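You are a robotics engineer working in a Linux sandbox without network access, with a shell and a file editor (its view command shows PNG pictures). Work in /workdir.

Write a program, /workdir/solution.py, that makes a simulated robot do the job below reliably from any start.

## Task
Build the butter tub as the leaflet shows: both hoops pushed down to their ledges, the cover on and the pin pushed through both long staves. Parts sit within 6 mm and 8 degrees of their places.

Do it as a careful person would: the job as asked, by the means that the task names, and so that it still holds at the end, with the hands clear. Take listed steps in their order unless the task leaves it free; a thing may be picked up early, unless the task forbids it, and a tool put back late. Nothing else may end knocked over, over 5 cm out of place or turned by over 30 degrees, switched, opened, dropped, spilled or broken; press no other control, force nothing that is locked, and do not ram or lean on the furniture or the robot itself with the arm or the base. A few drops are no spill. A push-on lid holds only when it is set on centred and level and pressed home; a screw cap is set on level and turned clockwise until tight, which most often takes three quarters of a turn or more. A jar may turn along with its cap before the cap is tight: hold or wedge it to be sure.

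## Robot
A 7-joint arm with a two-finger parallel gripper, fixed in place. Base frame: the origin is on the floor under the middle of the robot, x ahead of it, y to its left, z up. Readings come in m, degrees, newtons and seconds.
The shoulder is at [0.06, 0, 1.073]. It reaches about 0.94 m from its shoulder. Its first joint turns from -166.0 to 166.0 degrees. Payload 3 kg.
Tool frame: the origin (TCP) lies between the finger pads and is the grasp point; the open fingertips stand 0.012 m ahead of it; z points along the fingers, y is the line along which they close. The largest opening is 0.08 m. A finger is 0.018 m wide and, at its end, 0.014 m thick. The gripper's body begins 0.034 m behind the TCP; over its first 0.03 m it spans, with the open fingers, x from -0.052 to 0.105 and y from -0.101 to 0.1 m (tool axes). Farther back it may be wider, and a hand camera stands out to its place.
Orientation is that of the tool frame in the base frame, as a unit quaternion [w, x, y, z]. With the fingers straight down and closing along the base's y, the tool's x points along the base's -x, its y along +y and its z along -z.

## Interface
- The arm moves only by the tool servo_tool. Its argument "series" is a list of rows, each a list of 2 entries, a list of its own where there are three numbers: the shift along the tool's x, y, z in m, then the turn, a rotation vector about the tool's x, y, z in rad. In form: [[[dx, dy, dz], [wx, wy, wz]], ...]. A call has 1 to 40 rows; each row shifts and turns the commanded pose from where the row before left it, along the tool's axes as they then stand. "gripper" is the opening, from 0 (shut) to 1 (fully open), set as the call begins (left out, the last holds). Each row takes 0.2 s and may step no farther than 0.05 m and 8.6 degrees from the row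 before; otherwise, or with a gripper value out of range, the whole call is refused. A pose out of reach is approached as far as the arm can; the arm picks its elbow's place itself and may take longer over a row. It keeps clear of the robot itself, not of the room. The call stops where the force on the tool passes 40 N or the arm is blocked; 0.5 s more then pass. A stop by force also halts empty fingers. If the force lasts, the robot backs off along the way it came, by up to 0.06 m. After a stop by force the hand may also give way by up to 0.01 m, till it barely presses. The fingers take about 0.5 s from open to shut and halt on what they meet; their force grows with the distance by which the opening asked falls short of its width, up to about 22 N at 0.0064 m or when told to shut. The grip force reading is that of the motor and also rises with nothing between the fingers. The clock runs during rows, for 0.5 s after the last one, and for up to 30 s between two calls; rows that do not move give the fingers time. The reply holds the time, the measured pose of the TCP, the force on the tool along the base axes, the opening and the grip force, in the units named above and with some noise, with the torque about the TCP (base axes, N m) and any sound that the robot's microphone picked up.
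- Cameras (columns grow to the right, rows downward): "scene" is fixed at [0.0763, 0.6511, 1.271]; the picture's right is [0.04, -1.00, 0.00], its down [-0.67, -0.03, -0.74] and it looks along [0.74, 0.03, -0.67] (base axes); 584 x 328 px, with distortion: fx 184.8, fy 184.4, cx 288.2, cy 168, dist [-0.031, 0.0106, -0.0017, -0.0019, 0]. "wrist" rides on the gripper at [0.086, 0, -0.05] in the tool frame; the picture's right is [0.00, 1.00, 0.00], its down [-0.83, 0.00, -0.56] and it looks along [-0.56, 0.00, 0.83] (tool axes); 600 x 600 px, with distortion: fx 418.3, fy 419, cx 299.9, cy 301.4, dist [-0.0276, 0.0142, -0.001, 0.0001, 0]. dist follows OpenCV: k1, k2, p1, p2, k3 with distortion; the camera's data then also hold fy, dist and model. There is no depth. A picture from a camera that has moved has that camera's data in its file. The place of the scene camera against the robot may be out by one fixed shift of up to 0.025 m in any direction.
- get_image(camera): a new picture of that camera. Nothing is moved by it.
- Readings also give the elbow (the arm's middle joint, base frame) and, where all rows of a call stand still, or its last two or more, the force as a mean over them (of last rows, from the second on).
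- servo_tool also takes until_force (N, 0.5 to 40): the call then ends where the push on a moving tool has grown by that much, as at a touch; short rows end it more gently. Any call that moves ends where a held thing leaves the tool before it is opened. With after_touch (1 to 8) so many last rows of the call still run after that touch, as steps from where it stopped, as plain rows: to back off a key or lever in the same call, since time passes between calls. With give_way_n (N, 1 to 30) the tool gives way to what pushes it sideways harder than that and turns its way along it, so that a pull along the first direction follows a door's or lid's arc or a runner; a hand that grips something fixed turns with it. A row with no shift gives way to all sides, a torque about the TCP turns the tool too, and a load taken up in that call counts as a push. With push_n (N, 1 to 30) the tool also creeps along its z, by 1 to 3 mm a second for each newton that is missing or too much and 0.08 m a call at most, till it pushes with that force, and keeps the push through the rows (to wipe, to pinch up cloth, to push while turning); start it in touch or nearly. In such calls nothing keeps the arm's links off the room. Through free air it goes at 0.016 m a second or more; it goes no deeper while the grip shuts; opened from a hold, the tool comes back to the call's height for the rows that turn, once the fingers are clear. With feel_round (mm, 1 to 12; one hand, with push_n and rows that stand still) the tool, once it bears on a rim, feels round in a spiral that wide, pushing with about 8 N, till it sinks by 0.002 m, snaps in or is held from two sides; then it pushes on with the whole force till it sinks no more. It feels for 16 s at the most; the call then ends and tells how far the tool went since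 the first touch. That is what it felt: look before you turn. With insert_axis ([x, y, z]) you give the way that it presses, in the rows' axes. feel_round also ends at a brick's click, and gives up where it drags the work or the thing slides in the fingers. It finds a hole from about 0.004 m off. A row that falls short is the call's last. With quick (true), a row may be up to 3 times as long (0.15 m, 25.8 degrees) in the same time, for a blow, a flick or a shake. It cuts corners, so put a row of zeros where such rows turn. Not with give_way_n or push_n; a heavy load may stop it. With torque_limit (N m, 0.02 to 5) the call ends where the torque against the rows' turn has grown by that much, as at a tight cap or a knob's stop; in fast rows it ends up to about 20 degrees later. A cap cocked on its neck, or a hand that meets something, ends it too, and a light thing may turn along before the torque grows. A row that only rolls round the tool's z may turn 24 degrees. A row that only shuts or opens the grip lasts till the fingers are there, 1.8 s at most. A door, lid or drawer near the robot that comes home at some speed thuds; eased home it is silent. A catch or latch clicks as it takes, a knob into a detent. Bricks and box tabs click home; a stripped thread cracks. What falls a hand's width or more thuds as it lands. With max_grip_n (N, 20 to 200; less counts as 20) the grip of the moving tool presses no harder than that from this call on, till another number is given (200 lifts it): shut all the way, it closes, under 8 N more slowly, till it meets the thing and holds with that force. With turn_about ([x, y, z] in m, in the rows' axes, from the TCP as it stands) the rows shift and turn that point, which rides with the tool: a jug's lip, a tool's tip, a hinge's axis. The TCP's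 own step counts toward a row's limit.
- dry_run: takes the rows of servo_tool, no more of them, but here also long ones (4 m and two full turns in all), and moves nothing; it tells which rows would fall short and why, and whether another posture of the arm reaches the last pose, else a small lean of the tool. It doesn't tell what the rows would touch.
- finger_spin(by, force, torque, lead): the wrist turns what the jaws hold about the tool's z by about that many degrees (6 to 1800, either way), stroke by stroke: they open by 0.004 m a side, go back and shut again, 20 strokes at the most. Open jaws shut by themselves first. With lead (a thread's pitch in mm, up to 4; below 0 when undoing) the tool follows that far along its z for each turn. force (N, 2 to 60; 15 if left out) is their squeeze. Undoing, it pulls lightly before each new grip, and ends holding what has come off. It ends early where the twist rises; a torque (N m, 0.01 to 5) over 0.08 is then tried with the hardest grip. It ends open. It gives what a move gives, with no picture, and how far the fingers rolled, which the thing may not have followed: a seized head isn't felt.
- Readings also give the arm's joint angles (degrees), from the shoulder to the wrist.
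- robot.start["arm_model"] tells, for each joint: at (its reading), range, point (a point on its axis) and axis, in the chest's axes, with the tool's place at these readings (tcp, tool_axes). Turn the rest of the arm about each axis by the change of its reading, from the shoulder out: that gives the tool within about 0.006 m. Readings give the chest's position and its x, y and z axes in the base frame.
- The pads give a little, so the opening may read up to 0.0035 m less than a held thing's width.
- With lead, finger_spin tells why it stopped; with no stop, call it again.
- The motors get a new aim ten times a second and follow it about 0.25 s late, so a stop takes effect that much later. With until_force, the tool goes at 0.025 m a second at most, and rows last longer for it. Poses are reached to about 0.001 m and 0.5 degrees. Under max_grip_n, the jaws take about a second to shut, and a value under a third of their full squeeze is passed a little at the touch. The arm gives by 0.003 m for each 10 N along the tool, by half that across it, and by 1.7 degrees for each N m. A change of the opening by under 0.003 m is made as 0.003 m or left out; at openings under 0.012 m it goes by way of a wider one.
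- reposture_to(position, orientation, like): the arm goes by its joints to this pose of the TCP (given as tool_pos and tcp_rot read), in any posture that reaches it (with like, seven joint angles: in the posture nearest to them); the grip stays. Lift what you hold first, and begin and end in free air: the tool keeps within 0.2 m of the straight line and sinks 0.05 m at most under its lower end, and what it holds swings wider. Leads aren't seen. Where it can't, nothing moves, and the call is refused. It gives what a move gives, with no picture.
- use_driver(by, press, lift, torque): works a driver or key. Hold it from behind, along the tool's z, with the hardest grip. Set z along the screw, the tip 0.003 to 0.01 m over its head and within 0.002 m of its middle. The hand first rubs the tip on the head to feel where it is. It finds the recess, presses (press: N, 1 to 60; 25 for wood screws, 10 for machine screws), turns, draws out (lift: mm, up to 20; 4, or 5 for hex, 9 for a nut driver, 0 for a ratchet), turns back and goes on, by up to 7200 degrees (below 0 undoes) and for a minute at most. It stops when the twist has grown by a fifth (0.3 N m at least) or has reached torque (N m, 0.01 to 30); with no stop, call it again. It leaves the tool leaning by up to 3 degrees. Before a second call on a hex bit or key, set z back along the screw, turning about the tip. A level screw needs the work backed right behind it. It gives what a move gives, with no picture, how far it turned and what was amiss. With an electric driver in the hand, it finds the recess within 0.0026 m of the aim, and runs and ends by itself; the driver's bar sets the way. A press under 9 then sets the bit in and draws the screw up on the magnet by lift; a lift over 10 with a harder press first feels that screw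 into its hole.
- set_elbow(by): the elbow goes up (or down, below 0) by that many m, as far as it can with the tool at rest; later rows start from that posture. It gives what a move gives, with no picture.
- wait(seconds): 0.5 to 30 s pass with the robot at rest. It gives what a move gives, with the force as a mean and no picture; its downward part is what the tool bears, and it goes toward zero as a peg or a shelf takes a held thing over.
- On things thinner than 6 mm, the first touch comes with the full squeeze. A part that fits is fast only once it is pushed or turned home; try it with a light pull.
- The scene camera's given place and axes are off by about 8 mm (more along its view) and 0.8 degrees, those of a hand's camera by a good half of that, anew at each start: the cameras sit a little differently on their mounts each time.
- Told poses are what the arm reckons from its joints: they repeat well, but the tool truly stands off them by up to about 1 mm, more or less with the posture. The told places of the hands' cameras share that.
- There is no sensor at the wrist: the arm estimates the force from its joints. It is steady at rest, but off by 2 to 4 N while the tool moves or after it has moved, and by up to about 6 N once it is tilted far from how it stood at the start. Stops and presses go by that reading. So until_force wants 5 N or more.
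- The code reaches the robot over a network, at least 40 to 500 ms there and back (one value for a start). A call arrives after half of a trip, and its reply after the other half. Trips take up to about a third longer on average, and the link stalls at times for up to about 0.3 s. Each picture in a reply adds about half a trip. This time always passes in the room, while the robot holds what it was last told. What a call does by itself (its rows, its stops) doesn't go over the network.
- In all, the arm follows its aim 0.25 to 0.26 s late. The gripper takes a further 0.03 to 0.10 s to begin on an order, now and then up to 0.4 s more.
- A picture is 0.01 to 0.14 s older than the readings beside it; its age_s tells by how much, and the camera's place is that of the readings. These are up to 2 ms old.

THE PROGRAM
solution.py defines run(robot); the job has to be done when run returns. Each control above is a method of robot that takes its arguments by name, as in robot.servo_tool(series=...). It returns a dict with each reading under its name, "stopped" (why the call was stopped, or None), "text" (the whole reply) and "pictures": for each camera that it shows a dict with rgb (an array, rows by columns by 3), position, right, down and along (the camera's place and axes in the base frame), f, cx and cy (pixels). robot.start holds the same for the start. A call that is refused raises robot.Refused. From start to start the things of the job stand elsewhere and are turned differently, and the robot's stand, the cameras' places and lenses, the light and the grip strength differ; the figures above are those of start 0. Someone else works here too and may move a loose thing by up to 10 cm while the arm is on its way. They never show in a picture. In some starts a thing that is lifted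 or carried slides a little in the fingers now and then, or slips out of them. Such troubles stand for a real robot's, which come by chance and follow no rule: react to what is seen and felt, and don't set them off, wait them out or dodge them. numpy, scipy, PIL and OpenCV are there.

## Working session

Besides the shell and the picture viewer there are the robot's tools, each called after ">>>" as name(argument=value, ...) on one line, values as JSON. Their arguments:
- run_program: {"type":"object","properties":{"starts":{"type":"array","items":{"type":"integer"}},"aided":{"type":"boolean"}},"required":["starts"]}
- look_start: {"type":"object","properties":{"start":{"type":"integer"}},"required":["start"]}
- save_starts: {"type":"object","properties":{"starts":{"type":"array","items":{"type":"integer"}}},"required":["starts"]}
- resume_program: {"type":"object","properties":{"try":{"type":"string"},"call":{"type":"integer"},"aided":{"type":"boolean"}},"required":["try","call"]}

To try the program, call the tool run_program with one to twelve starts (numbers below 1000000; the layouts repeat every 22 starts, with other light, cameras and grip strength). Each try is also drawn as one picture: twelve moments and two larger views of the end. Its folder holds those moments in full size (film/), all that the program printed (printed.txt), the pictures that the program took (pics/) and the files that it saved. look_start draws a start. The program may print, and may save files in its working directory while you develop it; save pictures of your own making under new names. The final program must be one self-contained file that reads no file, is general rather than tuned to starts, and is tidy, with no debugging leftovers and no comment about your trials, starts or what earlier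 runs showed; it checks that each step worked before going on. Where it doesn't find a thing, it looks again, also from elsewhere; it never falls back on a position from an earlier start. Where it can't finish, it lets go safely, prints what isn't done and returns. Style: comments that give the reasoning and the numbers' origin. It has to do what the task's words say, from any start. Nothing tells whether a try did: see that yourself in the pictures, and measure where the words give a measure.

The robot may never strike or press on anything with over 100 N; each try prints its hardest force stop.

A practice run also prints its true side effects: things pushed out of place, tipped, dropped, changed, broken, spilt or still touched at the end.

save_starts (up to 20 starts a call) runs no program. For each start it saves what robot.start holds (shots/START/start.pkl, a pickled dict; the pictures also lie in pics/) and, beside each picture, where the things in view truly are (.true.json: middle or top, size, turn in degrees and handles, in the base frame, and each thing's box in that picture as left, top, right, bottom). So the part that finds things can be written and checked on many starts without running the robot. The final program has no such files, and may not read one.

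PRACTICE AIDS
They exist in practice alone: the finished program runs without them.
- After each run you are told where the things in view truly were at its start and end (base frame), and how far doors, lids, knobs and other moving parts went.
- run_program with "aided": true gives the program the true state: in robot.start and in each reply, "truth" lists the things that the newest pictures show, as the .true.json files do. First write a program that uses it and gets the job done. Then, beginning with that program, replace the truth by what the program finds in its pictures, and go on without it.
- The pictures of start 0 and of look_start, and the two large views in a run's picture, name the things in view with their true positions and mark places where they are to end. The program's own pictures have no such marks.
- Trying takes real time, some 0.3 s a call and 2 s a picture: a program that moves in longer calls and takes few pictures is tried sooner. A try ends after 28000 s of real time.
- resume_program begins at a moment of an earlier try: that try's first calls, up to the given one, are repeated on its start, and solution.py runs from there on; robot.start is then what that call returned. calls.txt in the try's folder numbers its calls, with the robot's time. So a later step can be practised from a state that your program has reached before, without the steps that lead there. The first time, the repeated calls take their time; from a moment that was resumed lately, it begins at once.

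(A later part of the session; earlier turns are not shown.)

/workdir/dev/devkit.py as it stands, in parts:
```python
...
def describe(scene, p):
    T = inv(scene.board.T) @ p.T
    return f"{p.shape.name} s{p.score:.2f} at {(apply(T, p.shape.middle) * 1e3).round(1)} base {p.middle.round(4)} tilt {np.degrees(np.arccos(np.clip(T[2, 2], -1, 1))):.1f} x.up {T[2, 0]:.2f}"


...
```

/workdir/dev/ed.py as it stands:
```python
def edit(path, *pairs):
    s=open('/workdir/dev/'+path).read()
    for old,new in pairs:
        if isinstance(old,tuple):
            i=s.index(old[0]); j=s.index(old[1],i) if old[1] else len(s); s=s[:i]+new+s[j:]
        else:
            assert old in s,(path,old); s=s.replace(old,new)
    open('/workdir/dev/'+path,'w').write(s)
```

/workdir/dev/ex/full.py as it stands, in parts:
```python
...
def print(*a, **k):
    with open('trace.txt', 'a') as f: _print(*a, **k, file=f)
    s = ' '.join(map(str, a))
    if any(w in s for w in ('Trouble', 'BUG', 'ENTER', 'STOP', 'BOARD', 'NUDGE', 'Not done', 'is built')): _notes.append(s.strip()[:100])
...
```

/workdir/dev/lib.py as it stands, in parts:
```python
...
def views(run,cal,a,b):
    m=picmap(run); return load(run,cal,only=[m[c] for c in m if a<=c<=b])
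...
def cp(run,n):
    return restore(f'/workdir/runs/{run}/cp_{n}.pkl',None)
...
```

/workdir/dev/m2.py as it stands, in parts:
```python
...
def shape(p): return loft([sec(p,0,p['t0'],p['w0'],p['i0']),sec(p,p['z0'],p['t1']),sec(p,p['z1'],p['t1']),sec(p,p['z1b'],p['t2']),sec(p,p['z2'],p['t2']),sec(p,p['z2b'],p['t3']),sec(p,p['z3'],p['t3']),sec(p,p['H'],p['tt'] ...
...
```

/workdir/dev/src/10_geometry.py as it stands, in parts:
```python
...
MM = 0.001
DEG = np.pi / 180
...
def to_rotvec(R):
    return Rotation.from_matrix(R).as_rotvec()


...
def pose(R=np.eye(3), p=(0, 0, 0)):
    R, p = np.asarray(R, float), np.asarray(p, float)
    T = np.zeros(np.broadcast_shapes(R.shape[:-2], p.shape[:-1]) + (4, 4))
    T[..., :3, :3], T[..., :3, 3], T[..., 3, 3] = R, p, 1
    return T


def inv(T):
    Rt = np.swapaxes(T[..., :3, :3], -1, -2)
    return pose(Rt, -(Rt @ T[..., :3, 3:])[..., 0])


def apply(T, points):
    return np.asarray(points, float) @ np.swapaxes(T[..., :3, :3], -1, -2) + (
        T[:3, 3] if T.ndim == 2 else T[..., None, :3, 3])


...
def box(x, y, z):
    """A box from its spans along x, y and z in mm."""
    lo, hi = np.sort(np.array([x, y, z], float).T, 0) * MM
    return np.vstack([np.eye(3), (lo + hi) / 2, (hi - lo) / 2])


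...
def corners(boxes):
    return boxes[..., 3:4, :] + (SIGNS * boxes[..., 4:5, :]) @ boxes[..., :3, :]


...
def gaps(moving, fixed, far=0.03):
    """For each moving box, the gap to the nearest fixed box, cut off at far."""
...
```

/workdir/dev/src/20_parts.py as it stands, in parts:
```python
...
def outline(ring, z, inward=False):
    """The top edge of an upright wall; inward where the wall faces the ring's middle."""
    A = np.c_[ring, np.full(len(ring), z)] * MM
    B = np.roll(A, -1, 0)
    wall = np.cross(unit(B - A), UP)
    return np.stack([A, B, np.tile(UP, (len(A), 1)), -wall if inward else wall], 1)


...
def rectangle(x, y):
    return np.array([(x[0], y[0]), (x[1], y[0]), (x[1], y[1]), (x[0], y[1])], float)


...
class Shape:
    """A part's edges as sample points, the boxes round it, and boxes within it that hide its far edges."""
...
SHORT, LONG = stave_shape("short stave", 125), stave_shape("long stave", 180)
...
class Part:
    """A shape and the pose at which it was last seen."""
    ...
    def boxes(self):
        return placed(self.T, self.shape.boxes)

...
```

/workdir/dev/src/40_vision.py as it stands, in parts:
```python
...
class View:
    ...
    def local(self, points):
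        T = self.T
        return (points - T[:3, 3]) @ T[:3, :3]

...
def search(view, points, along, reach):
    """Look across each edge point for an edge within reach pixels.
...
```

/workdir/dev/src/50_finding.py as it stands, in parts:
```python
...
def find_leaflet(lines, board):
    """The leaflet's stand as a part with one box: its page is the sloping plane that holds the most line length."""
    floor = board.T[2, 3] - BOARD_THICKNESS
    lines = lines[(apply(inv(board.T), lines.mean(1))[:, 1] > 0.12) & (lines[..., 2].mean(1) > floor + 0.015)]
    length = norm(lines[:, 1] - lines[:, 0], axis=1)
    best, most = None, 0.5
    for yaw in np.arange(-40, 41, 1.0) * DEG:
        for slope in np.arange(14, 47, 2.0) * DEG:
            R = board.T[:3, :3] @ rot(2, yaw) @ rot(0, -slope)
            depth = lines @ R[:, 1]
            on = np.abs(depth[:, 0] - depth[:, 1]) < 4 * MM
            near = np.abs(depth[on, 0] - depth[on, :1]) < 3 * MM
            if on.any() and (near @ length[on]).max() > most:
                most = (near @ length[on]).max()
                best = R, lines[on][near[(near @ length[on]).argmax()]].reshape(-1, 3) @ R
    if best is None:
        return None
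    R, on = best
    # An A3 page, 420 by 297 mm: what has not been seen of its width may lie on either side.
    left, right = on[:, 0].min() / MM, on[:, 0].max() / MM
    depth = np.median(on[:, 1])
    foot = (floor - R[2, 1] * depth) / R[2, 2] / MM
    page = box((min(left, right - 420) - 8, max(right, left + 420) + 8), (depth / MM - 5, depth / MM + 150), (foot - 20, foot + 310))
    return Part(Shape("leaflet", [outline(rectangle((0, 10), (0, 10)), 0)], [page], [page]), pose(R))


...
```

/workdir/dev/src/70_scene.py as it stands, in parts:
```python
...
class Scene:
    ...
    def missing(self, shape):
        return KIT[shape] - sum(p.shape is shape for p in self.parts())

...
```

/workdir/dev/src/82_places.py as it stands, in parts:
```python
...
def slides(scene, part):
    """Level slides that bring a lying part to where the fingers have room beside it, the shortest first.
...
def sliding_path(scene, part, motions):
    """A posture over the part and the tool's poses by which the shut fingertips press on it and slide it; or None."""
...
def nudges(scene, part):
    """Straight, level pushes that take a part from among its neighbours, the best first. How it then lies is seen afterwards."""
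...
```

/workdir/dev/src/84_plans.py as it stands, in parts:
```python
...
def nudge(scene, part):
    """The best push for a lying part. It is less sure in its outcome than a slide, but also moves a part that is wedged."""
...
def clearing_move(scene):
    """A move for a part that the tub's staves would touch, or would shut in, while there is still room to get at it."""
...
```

View /workdir/pics/a.png

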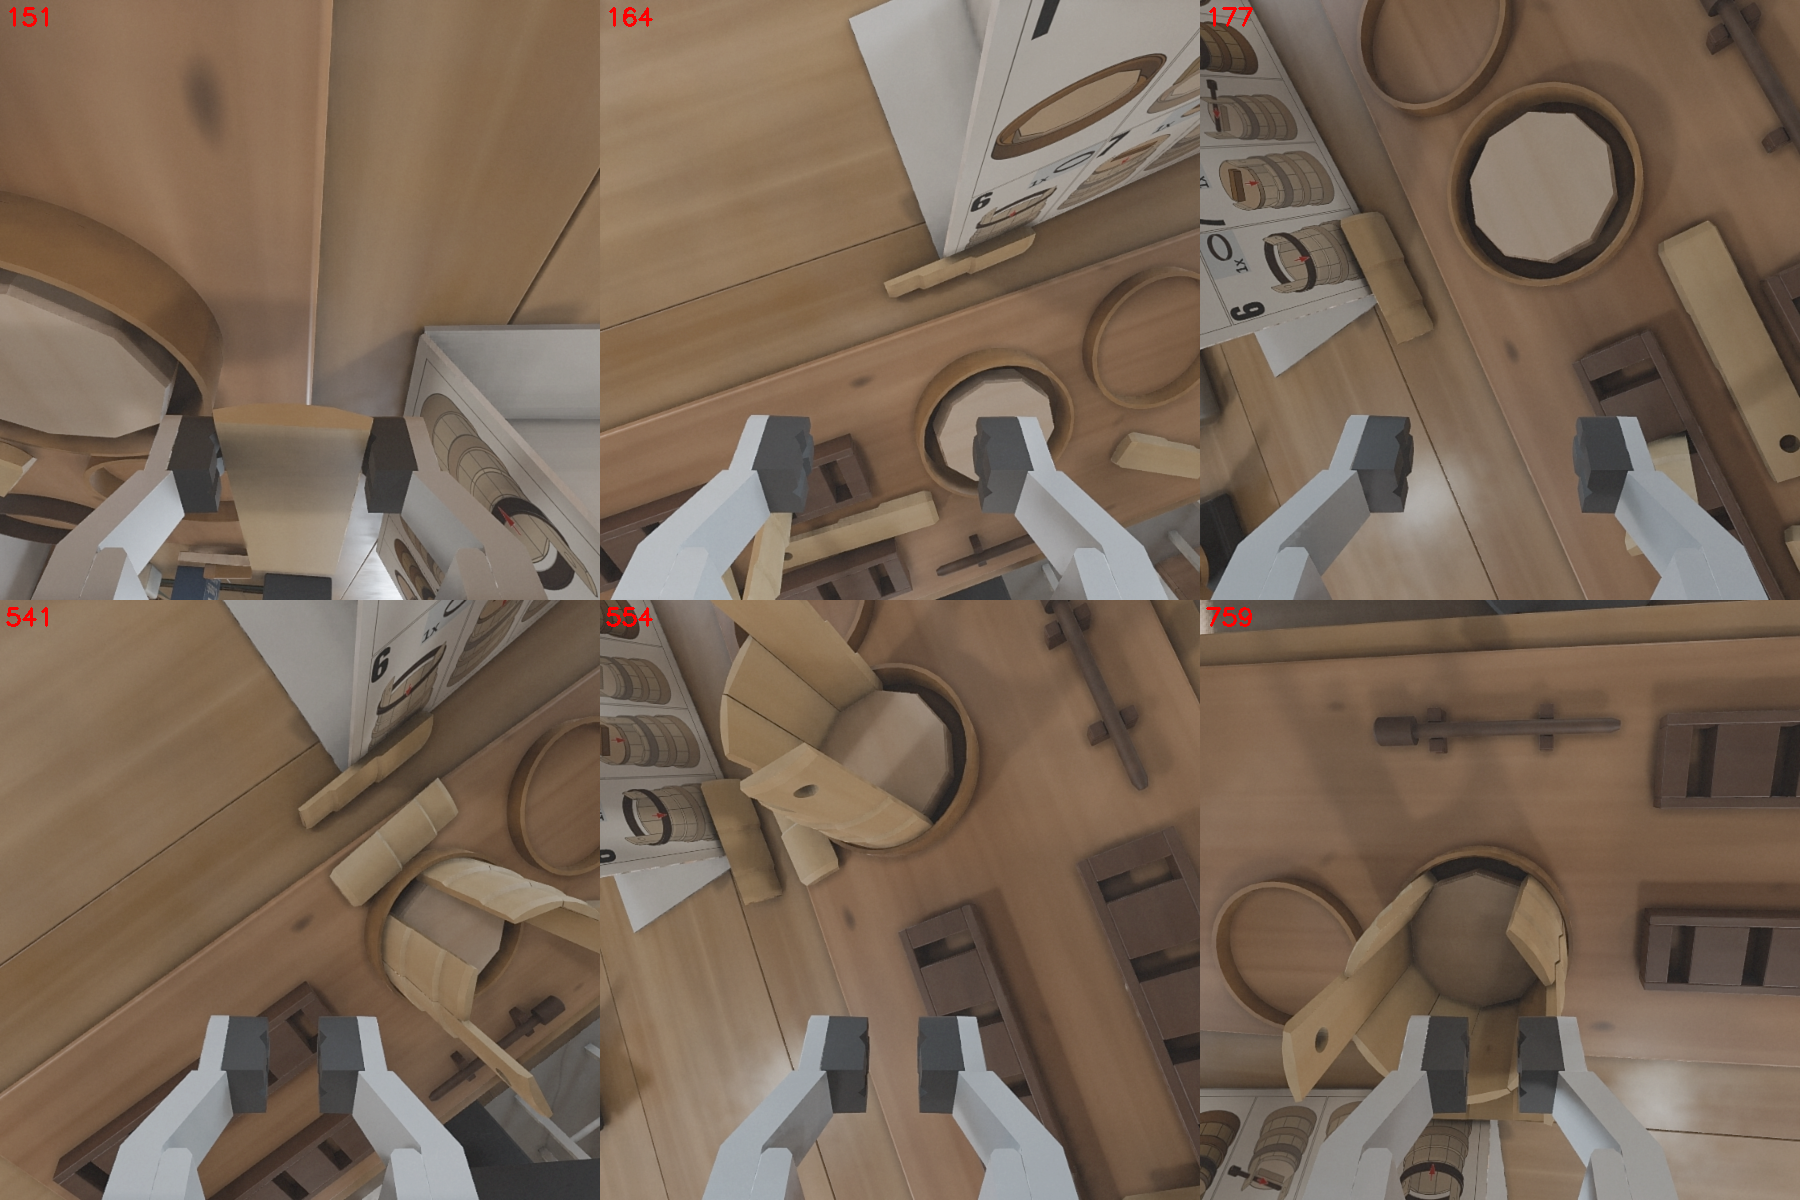

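```bash
cd /workdir/dev; cat > e1.py <<'EOF'
from ed import edit
edit('src/50_finding.py',
('''    return Part(Shape("leaflet", [outline(rectangle((0, 10), (0, 10)), 0)], [page], [page]), pose(R))
''','''    core = box((left + 20, right - 20), (depth / MM + 8, depth / MM + 40), (foot, foot + 280))
    return Part(Shape("leaflet", [outline(rectangle((0, 10), (0, 10)), 0)], [page], [core]), pose(R))
'''))
EOF
python e1.py; cat > t4.py <<'EOF'
from lib import *
run='048_start279'; j=cp(run,183); s=j.scene
def newcore(s):
    b=s.leaflet.shape.boxes[0]; lo,hi=(b[3]-b[4])/MM,(b[3]+b[4])/MM
    s.leaflet.shape.core=np.array([box((lo[0]+28,hi[0]-28),(lo[1]+13,lo[1]+45),(lo[2]+20,lo[2]+300))])
print((apply(inv(s.board.T),corners(s.leaflet.boxes)[0])*1e3).round()[[0,1,4,5]])
newcore(s); V=views(run,j.arm.calibration,158,183); s.search(V); print(s.missing(SHORT),len(s.strays)); p=s.loose[-1]; print(describe(s,p), gaps(p.boxes,s.leaflet.boxes))
first_stave=p
m=clearing_move(s); print(m and (describe(s,m.part),m.step,m.motions is not None,m.plan and m.plan[1].place.local[:3,3]))
j=cp(run,774); s=j.scene; newcore(s); s.strays=s.strays[:0]
for p in s.loose: print(describe(s,p))
part=[p for p in s.loose if p.shape is SHORT][0]
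t=time.time(); L=list(slides(s,part)); print(len(L),time.time()-t)
for motions,end,sinks in L[:12]:
    print((apply(inv(s.board.T),apply(end,SHORT.middle))*1e3).round(),round(to_rotvec(motions[-1,:3,:3])[2]/DEG),sinks,bool(sliding_path(s,part,motions)))
print(len(nudges(s,part)), nudge(s,part))
pickle.dump(first_stave.T,open('/tmp/fs.pkl','wb'))
EOF
python t4.py; cat /tmp/pinreg.txt
```

```text
[[-10. 144. -24.]
 [-24. 309. 261.]
 [426. 181. -24.]
 [413. 346. 261.]]
0 0
short stave s0.75 at [  6.8 159.8   8.2] base [0.6406 0.504  0.7378] tilt 89.9 x.up 0.58 [-0.0044 -0.0047  0.0172]
('long stave s0.88 at [-167.8  -73.8    5.2] base [0.352  0.4622 0.7348] tilt 92.7 x.up -1.00', None, False, array([ 0.3598, -0.0526,  0.0165]))
light hoop s0.78 at [174.7  25.4   8.5] base [0.6643 0.2902 0.7381] tilt 0.1 x.up 0.00
dark hoop s0.77 at [ 329.8 -152.1    8.9] base [0.6485 0.055  0.7385] tilt 0.2 x.up -0.00
cover s0.80 at [441.3  27.2  13.7] base [0.8541 0.1029 0.7433] tilt 9.9 x.up 0.15
pin s0.75 at [ -14.7 -159.4   16.9] base [0.3997 0.2935 0.7465] tilt 89.9 x.up -1.00
short stave s0.89 at [ 1.6 96.8  6.7] base [0.5924 0.463  0.7363] tilt 89.9 x.up 1.00
143 0.2068026065826416
[-78.  89.   7.] 0 False False
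[-80. 178.  -3.] 10 True False
[-113.   85.    7.] 22 False False
[-80. 178.  -3.] 22 True False
[-80. 178.  -3.] -22 True False
[-113.   85.    7.] -10 False False
[-80. 178.  -3.] 10 True False
[-80. 178.  -3.] 38 True False
[-113.   85.    7.] 0 False False
[-94. 161.  -3.] 0 True False
[-113.   85.    7.] 22 False False
[-113.   85.    7.] -22 False False
33 None
034_start0 13s OK  [-156.  128.    3.] good [0.57, 0.43] bad [(0.37, 476)]
034_start4 11s OK  [ -13. -160.   17.] good [0.77, 0.77] bad [(0.37, 99)]
034_start5 12s OK  [ -14. -160.   18.] good [0.57] bad [(0.42, 317), (0.4, 340), (0.39, 91)]
034_start6 12s OK  [  59. -119.    8.] good [0.77, 0.77] bad []
035_start0 13s OK  [-156.  128.    3.] good [0.6, 0.6] bad [(0.39, 466)]
035_start10 12s OK  [ 145. -145.    8.] good [0.79, 0.79] bad [(0.37, 18)]
035_start11 12s OK  [ -12. -160.   18.] good [0.7, 0.67] bad []
035_start7 13s OK  [ 111. -143.    9.] good [0.76, 0.76] bad [(0.5, 8)]
035_start8 11s OK  [ 174. -150.    8.] good [0.86, 0.86] bad []
035_start9 12s OK  [ -13. -161.   17.] good [0.72, 0.71] bad []
```

```bash
cd /workdir/dev; cat /tmp/pinreg.txt | tail -40; ps aux | grep python | head; wc -l src/*.py
```

```text
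034_start0 13s OK  [-156.  128.    3.] good [0.57, 0.43] bad [(0.37, 476)]
034_start4 11s OK  [ -13. -160.   17.] good [0.77, 0.77] bad [(0.37, 99)]
034_start5 12s OK  [ -14. -160.   18.] good [0.57] bad [(0.42, 317), (0.4, 340), (0.39, 91)]
034_start6 12s OK  [  59. -119.    8.] good [0.77, 0.77] bad []
035_start0 13s OK  [-156.  128.    3.] good [0.6, 0.6] bad [(0.39, 466)]
035_start10 12s OK  [ 145. -145.    8.] good [0.79, 0.79] bad [(0.37, 18)]
035_start11 12s OK  [ -12. -160.   18.] good [0.7, 0.67] bad []
035_start7 13s OK  [ 111. -143.    9.] good [0.76, 0.76] bad [(0.5, 8)]
035_start8 11s OK  [ 174. -150.    8.] good [0.86, 0.86] bad []
035_start9 12s OK  [ -13. -161.   17.] good [0.72, 0.71] bad []
038_start12 12s OK  [ 114. -116.    8.] good [0.62, 0.62] bad [(0.43, 207), (0.37, 217), (0.37, 116)]
038_start13 13s OK  [ -13. -160.   17.] good [0.6, 0.49] bad [(0.39, 454)]
agent    28987  0.0  0.0   4320  2624 ?        S    20:46   0:00 grep python
   191 src/10_geometry.py
   219 src/20_parts.py
   145 src/30_arm.py
   337 src/40_vision.py
   488 src/50_finding.py
   194 src/60_motion.py
   440 src/70_scene.py
   324 src/80_grasps.py
   309 src/82_places.py
   227 src/84_plans.py
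   332 src/86_hand.py
   153 src/90_job.py
  3359 total
```

```bash
cd /workdir/dev; cat src/82_places.py; cat t4.py
```

```text
# ------------------------------------------------------------------ places, and sliding what cannot be gripped

SHORT_TOP, LONG_TOP = GROOVE_FLOOR + SHORT.height, GROOVE_FLOOR + LONG.height
# Heights over the board: the hoops' lower rims on their ledges, the cover's plug within the staves.
HOME = {LIGHT_HOOP: 0.059, DARK_HOOP: 0.102, COVER: SHORT_TOP - 8 * MM}
# How the shut fingers may lean and turn on a lying part, in degrees, and how far behind it they come down to push it.
LEANS, TURNS = (0, 18, -18, 32, -32, 44, -44), (0, 180, 90, 270, 45, 135, 225, 315)
NUDGE_GAP = 3 * MM


def groove_place(scene, k, out=0.0, aside=0.0, along=0.0):
    """The k-th of ten places round the tub, leaning by so many degrees and shifted along the groove.

    The stave comes from outside, where its bevels have room, but steeply: then it wedges
    its neighbours aside, whereas a level push would slide the tub. The groove is 23 mm deep
    and guides the foot once its 5.5 mm of chamfer are in.
    """
    turn = k * 36 * DEG
    local = pose(rot(2, turn + along / GROOVE_RADIUS)) @ pose(p=(GROOVE_RADIUS, 0, GROOVE_FLOOR))
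    local = local @ nudged(np.eye(4), np.array([7, 0, 12]) * MM, np.array([0, 0, 0, -aside, out, 0]) * DEG)
    outside = 0.08 * UP + 0.016 * level_dir(turn)
    return Place(scene.tub, local, [0.028 * UP, outside, outside + 0.01 * UP], 0.05 * out, name=k, guided=0.016)


def groove_places(scene, k):
    """A stave that leans outward rights itself when let go; one that leans inward may stay so.

    It goes midway between two neighbours, and keeps 0.9 of the joint's 1.4 mm from a single one.
    Next to a long stave, a lean out and away from it makes room for the hand's body.
    """
    offsets = {side: apply(inv(groove_place(scene, j).T) @ scene.built[j].T, 0.1 * UP)[1]
               for side, j in ((-1, (k - 1) % 10), (1, (k + 1) % 10)) if j in scene.built}
    along = (np.mean(list(offsets.values())) if len(offsets) == 2
             else sum(side * min(0, side * offset + 0.5 * MM) for side, offset in offsets.items()))
    away = {1: 1, 4: -1}.get(k % 5)
    return [groove_place(scene, k, 0.7, 0, along)] + ([groove_place(scene, k, 2, away, along)] if away and len(offsets) < 2 else [])


def final_places(scene, shape):
    """Where a hoop, the cover or the pin is let go. The tub slides before the arm feels a level push, so their way in is watched."""
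    def on_long_staves(*point):
        return [apply(inv(scene.tub.T) @ scene.built[k].T, np.array(point) * MM) for k in (0, 5)]

    if shape is PIN:
        # Along the line between the two holes, till the head is 1.5 mm from the stave.
        # The tip meets them 143 and 27 mm before that. The hand looks just past each, so that a miss hardly moves the tub.
        near, far = on_long_staves(8, 0, HOLE_HEIGHT / MM)
        back = unit(near - far)
        return [Place(scene.tub, pose(axes(back, -UP), near - 0.1435 * back), [d * MM * back for d in (11, 21, 40, 85, 125, 137, 158)],
                      name=shape, slack=3 * MM, beyond=0, watched=True, hidden=0.06)]
    shorts = np.mean([apply(inv(scene.tub.T) @ scene.built[k].T, SHORT.height * UP) for k in range(10)], 0) * [1, 1, 0]
    tops = on_long_staves(0, 0, LONG.height / MM)
    R = axes(UP, tops[0] - tops[1])
    if shape is COVER:
        # From above, its flats would catch on the long staves, which leave them under 1 mm. So it comes from the side, 6 mm over
        # the short staves, where its round rim leads it in. The flats meet the long staves 51 mm before the middle.
        over = (np.mean(on_long_staves(0, 0, 143), 0) - shorts) * [1, 1, 0] + 0.014 * UP
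        ways = [[over + R @ (0, side * y * MM, z * MM) for y, z in ((0, 0), (42, 0), (68, 0), (68, 30))] for side in (-1, 1)]
        return [Place(scene.tub, pose(R, shorts + HOME[COVER] * UP), way, name=shape, slack=3 * MM, beyond=7 * MM, force=15, watched=True)
                for way in ways]
    # A hoop is led over the short staves till the inner finger is about to meet them.
    end = SHORT_TOP - 6 * MM
    way = [np.mean(tops, 0) * [1, 1, 0] - shorts + (LONG_TOP + height - end) * UP for height in (-0.014, 0.012)]
    return [Place(scene.tub, pose(R, shorts + end * UP), way, name=shape, slack=3 * MM, beyond=0, watched=True)]


def pushing_way(scene, shape, sides):
    """A posture over a hoop and the tool's poses down to its ledge, from the first of these sides that has room; or None.

    The shut fingers lie along the hoop, with their inner edge 3.6 mm in from its rim and so 1 mm off
    the staves. The hand leans out so that its body clears them too.
    """
    obstacles = scene.obstacles(*(p for p in scene.built.values() if p.shape is not LONG))
    for side, lean in product(sides, np.array([15, 22]) * DEG):
        R = axes((-np.sin(lean), 0, -np.cos(lean)), (1, 0, 0))
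        edge = np.array([shape.radius - 1.35 * MM, 0, HOME[shape] + 0.017 + 3.6 * MM * np.tan(lean)])
        home = scene.tub.T @ pose(rot(2, side * DEG)) @ pose(R, edge - R @ (-9 * MM, 0, 12 * MM))
        above = shifted(home, (SHORT_TOP + 0.035 - edge[2]) * UP)
        way = between(above, shifted(home, -7 * MM * UP), 0.015, 1)
        if gaps(placed(way, hand_boxes(0.0)), obstacles).min() > 2 * MM:
            for q in few_postures(above):
                down = follow(q, way)
                if down is not None and gaps(link_boxes(down), obstacles).min() > LINK_ROOM:
                    return q, above, home
    return None


def place_of(scene, part):
    """The name of the place that a part is in, or None. A hoop has its place once it is round the long staves."""
    shape, T = part.shape, inv(scene.tub.T) @ part.T
    if shape in STAVES:
        k = int(round(heading(T[:3, 3]) / (36 * DEG))) % 10
        there = close_to(part.T, groove_place(scene, k).T, 5 * MM, 7 * DEG)
        return k if there and shape is stave_for(k) else None
    if shape is PIN:
        ends = apply(T, [(0, 0, 0), (0, 0, 0.145)]) - (GROOVE_FLOOR + HOLE_HEIGHT) * UP
        there = norm(ends[:, 1:], axis=1).max() < 0.01 and abs(ends[1, 0] - 0.064) < 5 * MM and ends[0, 0] < -0.07
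    elif shape is COVER:
        there = norm(T[:3, 3] - HOME[shape] * UP) < 4 * MM and T[2, 2] > np.cos(4 * DEG)
    else:
        there = norm(T[:2, 3]) < 0.012 and HOME[shape] - 0.01 < T[2, 3] < LONG_TOP - 0.005 and T[2, 2] > np.cos(20 * DEG)
    return shape if there else None


def finished_tub(scene):
    """The boxes of all ten staves in their places."""
    return boxes_of([Part(stave_for(k), groove_place(scene, k).T) for k in range(10)])


def is_free(place, part, scene, margin):
    """Whether the loose parts leave room for this part in the place and on its way in."""
    others = np.concatenate([scene.clutter, boxes_of([p for p in scene.loose if p is not part])])
    poses = shifted(place.T, np.array([np.zeros(3)] + place.entry))
    return gaps(placed(poses, part.shape.boxes), others).min() > margin


def slot_places(scene, part):
    """The free slots of the racks: a stave stands in one while the hand takes a new grip.

    It is hardly pressed down there, since that would squeeze it out of a shallow grip.
    """
    places = [Place(scene.board, pose(rot(2, turn), (x * MM, y * MM, 0)) @ pose(p=(-7 * MM, 0, 0)), [0.045 * UP], 1.0, beyond=MM)
              for x, y, turn in product(RACK_SLOTS, RACK_ROWS, (0, np.pi))]
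    places = [place for place in places if is_free(place, part, scene, 7 * MM)]
    lying = [p.middle for p in scene.loose if p is not part and p.shape in STAVES and p.T[2, 2] < 0.9]
    for place in places:        # a stave that stands is in the way of those that lie near
        place.cost += sum(0.15 * np.exp(-norm((middle - place.T[:3, 3])[:2]) / 0.08) for middle in lying)
        place.cost += 6 * max(0, out_from_shoulder(place.T[:3, 3]) - 0.66)
        place.cost += 0.3 * (place.local[1, 3] < -0.1)      # what slips over the front rack may bounce off the table
        place.cost += sum(norm(miss - place.T[:3, 3]) < 0.03 for miss in scene.misses)
    return places


def resting(shape, flat_down=True):
    """The pose of a part that lies on the plane z = 0 with its middle over the origin and its length along x."""
    if shape is PIN:                            # on its head and its tip
        R, support = rot(1, 88 * DEG), (9.9, 0, 145)
    elif shape in STAVES and flat_down:
        R, support = axes((1, 0, 0), UP), (0, 0, 0)
    elif shape in STAVES:                       # on its thickest step and its top
        R, support = rot(1, 90 * DEG + np.arctan(6 * MM / (shape.height - 0.057))), (14, 0, 52)
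    else:
        R, support = np.eye(3), (0, 0, 0)
    return pose(R, -np.r_[(R @ shape.middle)[:2], (R @ support)[2] * MM])


def lying_places(scene, part, avoid=()):
    """Roomy places to lay a part on the board, in good reach, clear of the tub and far from the points to avoid."""
    shape, board = part.shape, scene.board
    x, y = np.meshgrid(np.arange(-0.41, 0.42, 0.025), np.arange(-0.2, 0.11, 0.025))
    spots = np.c_[x.ravel(), y.ravel(), 0 * x.ravel()]
    spots = spots[norm(spots - apply(inv(board.T), scene.tub.T[:3, 3]), axis=1) > 0.15]
    others = np.concatenate([scene.clutter, board.boxes[1:], boxes_of(scene.parts(part, board)), finished_tub(scene)])
    reach = out_from_shoulder(apply(board.T, spots))
    base = 2 * np.abs(reach - 0.55) + 8 * np.maximum(0, 0.43 - reach)
    for point in [*avoid, *scene.misses]:
        base += np.exp(-norm((apply(board.T, spots) - point)[:, :2], axis=1) / 0.08)
    places = []
    turns = np.arange(1 if shape in HOOPS else 12) * 30 * DEG
    for flat_down, turn in product((True, False)[:1 + (shape in STAVES)], turns):
        local = pose(rot(2, turn), spots) @ resting(shape, flat_down)
        room = gaps(placed(board.T @ local, shape.boxes), others, 0.045).min(1)
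        on_board = within(apply(local, shape.points[::5]), BOARD_AREA, -6 * MM).all(1)
        cost = np.where(on_board & (room > 7 * MM), base + 20 * (0.045 - room), np.inf)
        for _ in range(2):
            k = cost.argmin()
            if cost[k] < np.inf:
                places.append(Place(board, local[k], [0.05 * UP], 2 + cost[k], slack=0.015, lying=True))
                cost[norm(spots - spots[k], axis=1) < 0.08] = np.inf
    return sorted(places, key=lambda place: place.cost)


def slides(scene, part):
    """Level slides that bring a lying part to where the fingers have room beside it, the shortest first.

    Each is the run of motions on its way, the pose in which the part should come to lie, and whether it sinks on the way.
    """
    shape, board = part.shape, scene.board
    lie = resting(shape, part.T[2, 0] > 0)
    length = 0 if shape is COVER else 2
    yaw = heading(board.T[:3, :3].T @ part.T[:3, length])
    steps = [np.zeros(3)] + [d * MM * level_dir(a) for d in (12, 24, 38, 55, 80, 115, 160, 220)
                             for a in np.r_[np.arange(0, 360, 22.5 if d < 50 else 11.25) * DEG, yaw, yaw + np.pi]]
    # The part turns evenly on its way, or mostly at the end, where it may have more room.
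    turns = [(0, 1)] + [(sign * a * DEG, lag) for a in (10, 22, 38, 55, 72, 90) for sign in (-1, 1) for lag in (1, 3)]
    steps, (turns, lags) = np.repeat(steps, len(turns), 0), np.tile(turns, (len(steps), 1)).T
    spots = apply(inv(board.T), part.middle) * [1, 1, 0] + steps
    ends = pose(rot(2, yaw + turns), spots) @ lie
    rim = apply(ends, shape.points[::5])
    # It has to end with its middle well on the board, or wholly on the table. One that lies across the board's edge may stay so.
    on_board = within(spots, BOARD_AREA, 0.024) & (part.middle[2] > board.T[2, 3] + 2 * MM)
    on_table = ~within(rim, BOARD_AREA, -2 * MM).any(1) & within(rim, TABLE_AREA).all(1)
    ends = board.T @ shifted(ends, -BOARD_THICKNESS * on_table[:, None] * UP)

    def motions(which, share):
        R = rot(2, share ** lags[which] * turns[which])
        shift = (1 - (1 - share) ** lags[which])[..., None] * steps[which]
        return pose(R, part.middle - R @ part.middle + shift @ board.T[:3, :3].T)

    on_edge = ~on_board & ~on_table & within(rim, TABLE_AREA).all(1) & (0 < within(rim[0], BOARD_AREA).mean() < 0.7)
    ends[on_edge] = motions(on_edge, 1) @ part.T
    others = scene.parts(part)
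    standing = np.concatenate([scene.clutter, boxes_of([p for p in others if p is not board]), board.boxes[1:]])
    live = np.flatnonzero(on_board | on_table | on_edge)
    live = live[gaps(placed(ends[live], shape.boxes), standing).min(1) > MM]
    fixed = np.concatenate([solid(others), scene.tub.boxes])
    least = min(gaps(placed(part.T, shape.core), fixed).min() - 0.7 * MM, MM)
    for share in (0.1, 0.2, 0.35, 0.5, 0.65, 0.8, 0.9, 1):
        live = live[gaps(placed(motions(live, share) @ part.T, shape.core), fixed).min(1) > least]
    # The room for the fingers beside the best few places along its length.
    sides = np.array([box((x - 11, x + 11), (side * 24, side * 45), (3, 40))
                      for x in np.linspace(-0.7, 0.7, 5) * shape.size / MM for side in (-1, 1)])
    frames = board.T @ pose(rot(2, yaw + turns[live]), spots[live] - BOARD_THICKNESS * on_table[live, None] * UP)
    room = gaps(placed(frames, sides), np.concatenate([standing, board.boxes[:1]]), 0.02)
    room = np.sort(room.reshape(len(live), 5, 2).min(2), 1)[:, -3:]
    # The hand can lean along the part, so one that points at the robot may lie 0.1 m farther out.
    outward = (frames[:, :3, 3] - SHOULDER) * [1, 1, 0]
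    reach = norm(outward, axis=1) - 0.1 * np.abs(dot(unit(outward), frames[:, :3, 0]))
    cost = (norm(steps[live], axis=1) / 0.1 + np.abs(turns[live]) / (50 * DEG) + 0.15 * lags[live] + 0.5 * (room < 2 * MM).sum(1)
            + 6 * np.maximum(0, reach - 0.64) + 60 * np.maximum(0, reach - 0.77)
            + 15 * np.maximum(0, 0.17 - norm(frames[:, :3, 3] - scene.tub.middle, axis=1)))
    for k in live[np.argsort(np.where(room[:, -1] > 2 * MM, cost, np.inf))[:(room[:, -1] > 2 * MM).sum()]]:
        yield motions(k, np.linspace(0, 1, 13)), ends[k], abs(apply(ends[k], shape.middle)[2] - part.middle[2]) > 2 * MM


def fingertips_at(point, line, across, lean):
    """The tool with its fingertips' lowest edge at a point, closing at an angle across a level line and leaning (degrees)."""
    closing = rot(2, across * DEG) @ line
    way = from_rotvec(lean * DEG * closing) @ -UP
    side = np.cross(closing, way)
    return pose(axes(way, side), point - 0.012 * way + 9 * MM * np.sign(np.round(side[2], 3)) * side)


def posture_over(path, obstacles):
    """A posture from which the shut fingers can come down to a path, follow it and rise again; or None."""
    above = shifted(path[0], 0.04 * UP)
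    poses = np.concatenate([between(above, path[0], 0.02, 1), path, [shifted(path[-1], 0.04 * UP)]])
    if in_reach(poses).all() and gaps(placed(poses, hand_boxes(0.0)), obstacles).min() > 1.5 * MM:
        for q in few_postures(above):
            run = follow(q, poses)
            if run is not None and gaps(link_boxes(run), obstacles).min() > LINK_ROOM:
                return q
    return None


def sliding_path(scene, part, motions):
    """A posture over the part and the tool's poses by which the shut fingertips press on it and slide it; or None."""
    shape = part.shape
    # Three points to press on; for a stave also some nearer its ends, in case the hand has no room at those.
    if shape in STAVES and part.T[2, 0] > 0:
        points = [(14, 0, 30), (11, 0, 75), (8, 0, shape.height / MM - 17), (14, 0, 10)]
    elif shape in STAVES:                       # between the two places on which it rests
        points = [(0, 0, z) for z in (*np.linspace(66, shape.height / MM - 22, 3), 45, shape.height / MM - 8)]
    else:
        points = [(x, 0, 32) for x in (-22, 0, 22)] if shape is COVER else [(0, 0, z) for z in (40, 90, 158)]
    points = apply(part.T, np.array(points) * MM) + (np.outer((5, 5, 9.9), UP) * MM if shape is PIN else 0)
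    length = unit(part.T[:3, 0 if shape is COVER else 2] * [1, 1, 0])
    # The part turns with the fingers only if they touch it along a line, which on a stave's arc is its crown, and
    # if they also move it by some 0.7 mm for each degree. So it is pressed where it moves the most.
    turn = abs(to_rotvec(motions[-1, :3, :3])[2]) / DEG
    travels = norm(apply(motions[-1], points) - points, axis=1)
    order = np.argsort(-travels[:3]) if turn > 1 else (1, 0, 2)
    arched = turn > 1 and shape in STAVES and part.T[2, 0] > 0
    obstacles = scene.obstacles(part)
    for lean, k, across in [*product(LEANS, order, TURNS), *product(LEANS, range(3, len(points)), TURNS)]:
        if travels[k] >= 0.7 * MM * turn and not (arched and lean and across % 180):
            path = motions @ fingertips_at(points[k], length, across, lean)
            q = posture_over(path, obstacles)
            if q is not None:
                return q, path
    return None


def nudges(scene, part):
    """Straight, level pushes that take a part from among its neighbours, the best first. How it then lies is seen afterwards."""
    shape, board, others = part.shape, scene.board, scene.parts(part)
    ways = level_dir(np.r_[np.arange(0, 360, 22.5) * DEG + heading(board.T[:3, 0]), heading(part.T[:3, 2]) + (0, np.pi)])
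    steps = np.concatenate([d * MM * ways for d in (20, 45, 75, 110, 150)])
    # Pushed at its end it may veer, so it keeps off the table's edges. It may brush what lies, but not what stands.
    steps = steps[within(apply(inv(board.T), part.middle + steps), TABLE_AREA, 0.05)]
    standing = np.concatenate([scene.clutter, boxes_of(p for p in others if p is scene.tub or p.middle[2] > scene.floor + 0.05)])
    for own, fixed, enough, give in ((shape.core, solid(others), MM, 1.5 * MM), (shape.boxes, standing, 8 * MM, 0.5 * MM)):
        least = min(gaps(placed(part.T, own), fixed).min(), enough) - give
        for share in np.linspace(0.1, 1, 10):
            steps = steps[gaps(placed(shifted(part.T, share * steps), own), fixed).min(1) > least]
    near = np.concatenate([boxes_of(p for p in scene.loose if p is not part), board.boxes[1:]])
    outlines, middles = apply(shifted(part.T, steps), shape.points[::8]), part.middle + steps
    crowding = np.array([np.exp(-point_gaps(points, near).min(1) / 0.02).mean() for points in outlines])
    cost = (4 * crowding + 2 * norm(steps, axis=1) + 6 * np.maximum(0, out_from_shoulder(middles) - 0.64)
            + 15 * np.maximum(0, 0.15 - norm(middles - scene.tub.middle, axis=1)))
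    return steps[np.argsort(cost)]


def nudging_path(scene, part, step):
    """A posture and the tool's poses by which the shut fingers push a part in line with its middle; or None."""
    way, obstacles = unit(step), scene.obstacles(part)
    points = apply(part.T, part.shape.points) - part.middle
    points = points[np.abs(points @ np.cross(UP, way)) < 0.012]
    rear = points[points @ way < (points @ way).min() + 0.012]
    backs = np.arange(-0.01, 0.06, 0.001)
    for lean, depth, across in product(LEANS, np.array([10, 7, 4.5]) * MM, TURNS):
        tool = fingertips_at(part.middle + (rear @ way).min() * way + (rear[:, 2].max() - depth) * UP, way, across, lean)
        starts = shifted(tool, -backs[:, None] * way)
        clear = gaps(placed(starts, hand_boxes(0.0)), part.boxes).min(1) > NUDGE_GAP
        if clear[-1]:
            path = shifted(starts[clear.argmax()], np.linspace(0, 1, 13)[:, None] * (step + NUDGE_GAP * way))
            q = posture_over(path, obstacles)
            if q is not None and gaps(placed(shifted(path[0], np.outer((0.01, 0.02, 0.04), UP)), hand_boxes(0.0)), part.boxes).min() > MM:
                return q, path
    return Nonefrom lib import *
run='048_start279'; j=cp(run,183); s=j.scene
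def newcore(s):
    b=s.leaflet.shape.boxes[0]; lo,hi=(b[3]-b[4])/MM,(b[3]+b[4])/MM
    s.leaflet.shape.core=np.array([box((lo[0]+28,hi[0]-28),(lo[1]+13,lo[1]+45),(lo[2]+20,lo[2]+300))])
print((apply(inv(s.board.T),corners(s.leaflet.boxes)[0])*1e3).round()[[0,1,4,5]])
newcore(s); V=views(run,j.arm.calibration,158,183); s.search(V); print(s.missing(SHORT),len(s.strays)); p=s.loose[-1]; print(describe(s,p), gaps(p.boxes,s.leaflet.boxes))
first_stave=p
m=clearing_move(s); print(m and (describe(s,m.part),m.step,m.motions is not None,m.plan and m.plan[1].place.local[:3,3]))
j=cp(run,774); s=j.scene; newcore(s); s.strays=s.strays[:0]
for p in s.loose: print(describe(s,p))
part=[p for p in s.loose if p.shape is SHORT][0]
t=time.time(); L=list(slides(s,part)); print(len(L),time.time()-t)
for motions,end,sinks in L[:12]:
    print((apply(inv(s.board.T),apply(end,SHORT.middle))*1e3).round(),round(to_rotvec(motions[-1,:3,:3])[2]/DEG),sinks,bool(sliding_path(s,part,motions)))
print(len(nudges(s,part)), nudge(s,part))
pickle.dump(first_stave.T,open('/tmp/fs.pkl','wb'))
```

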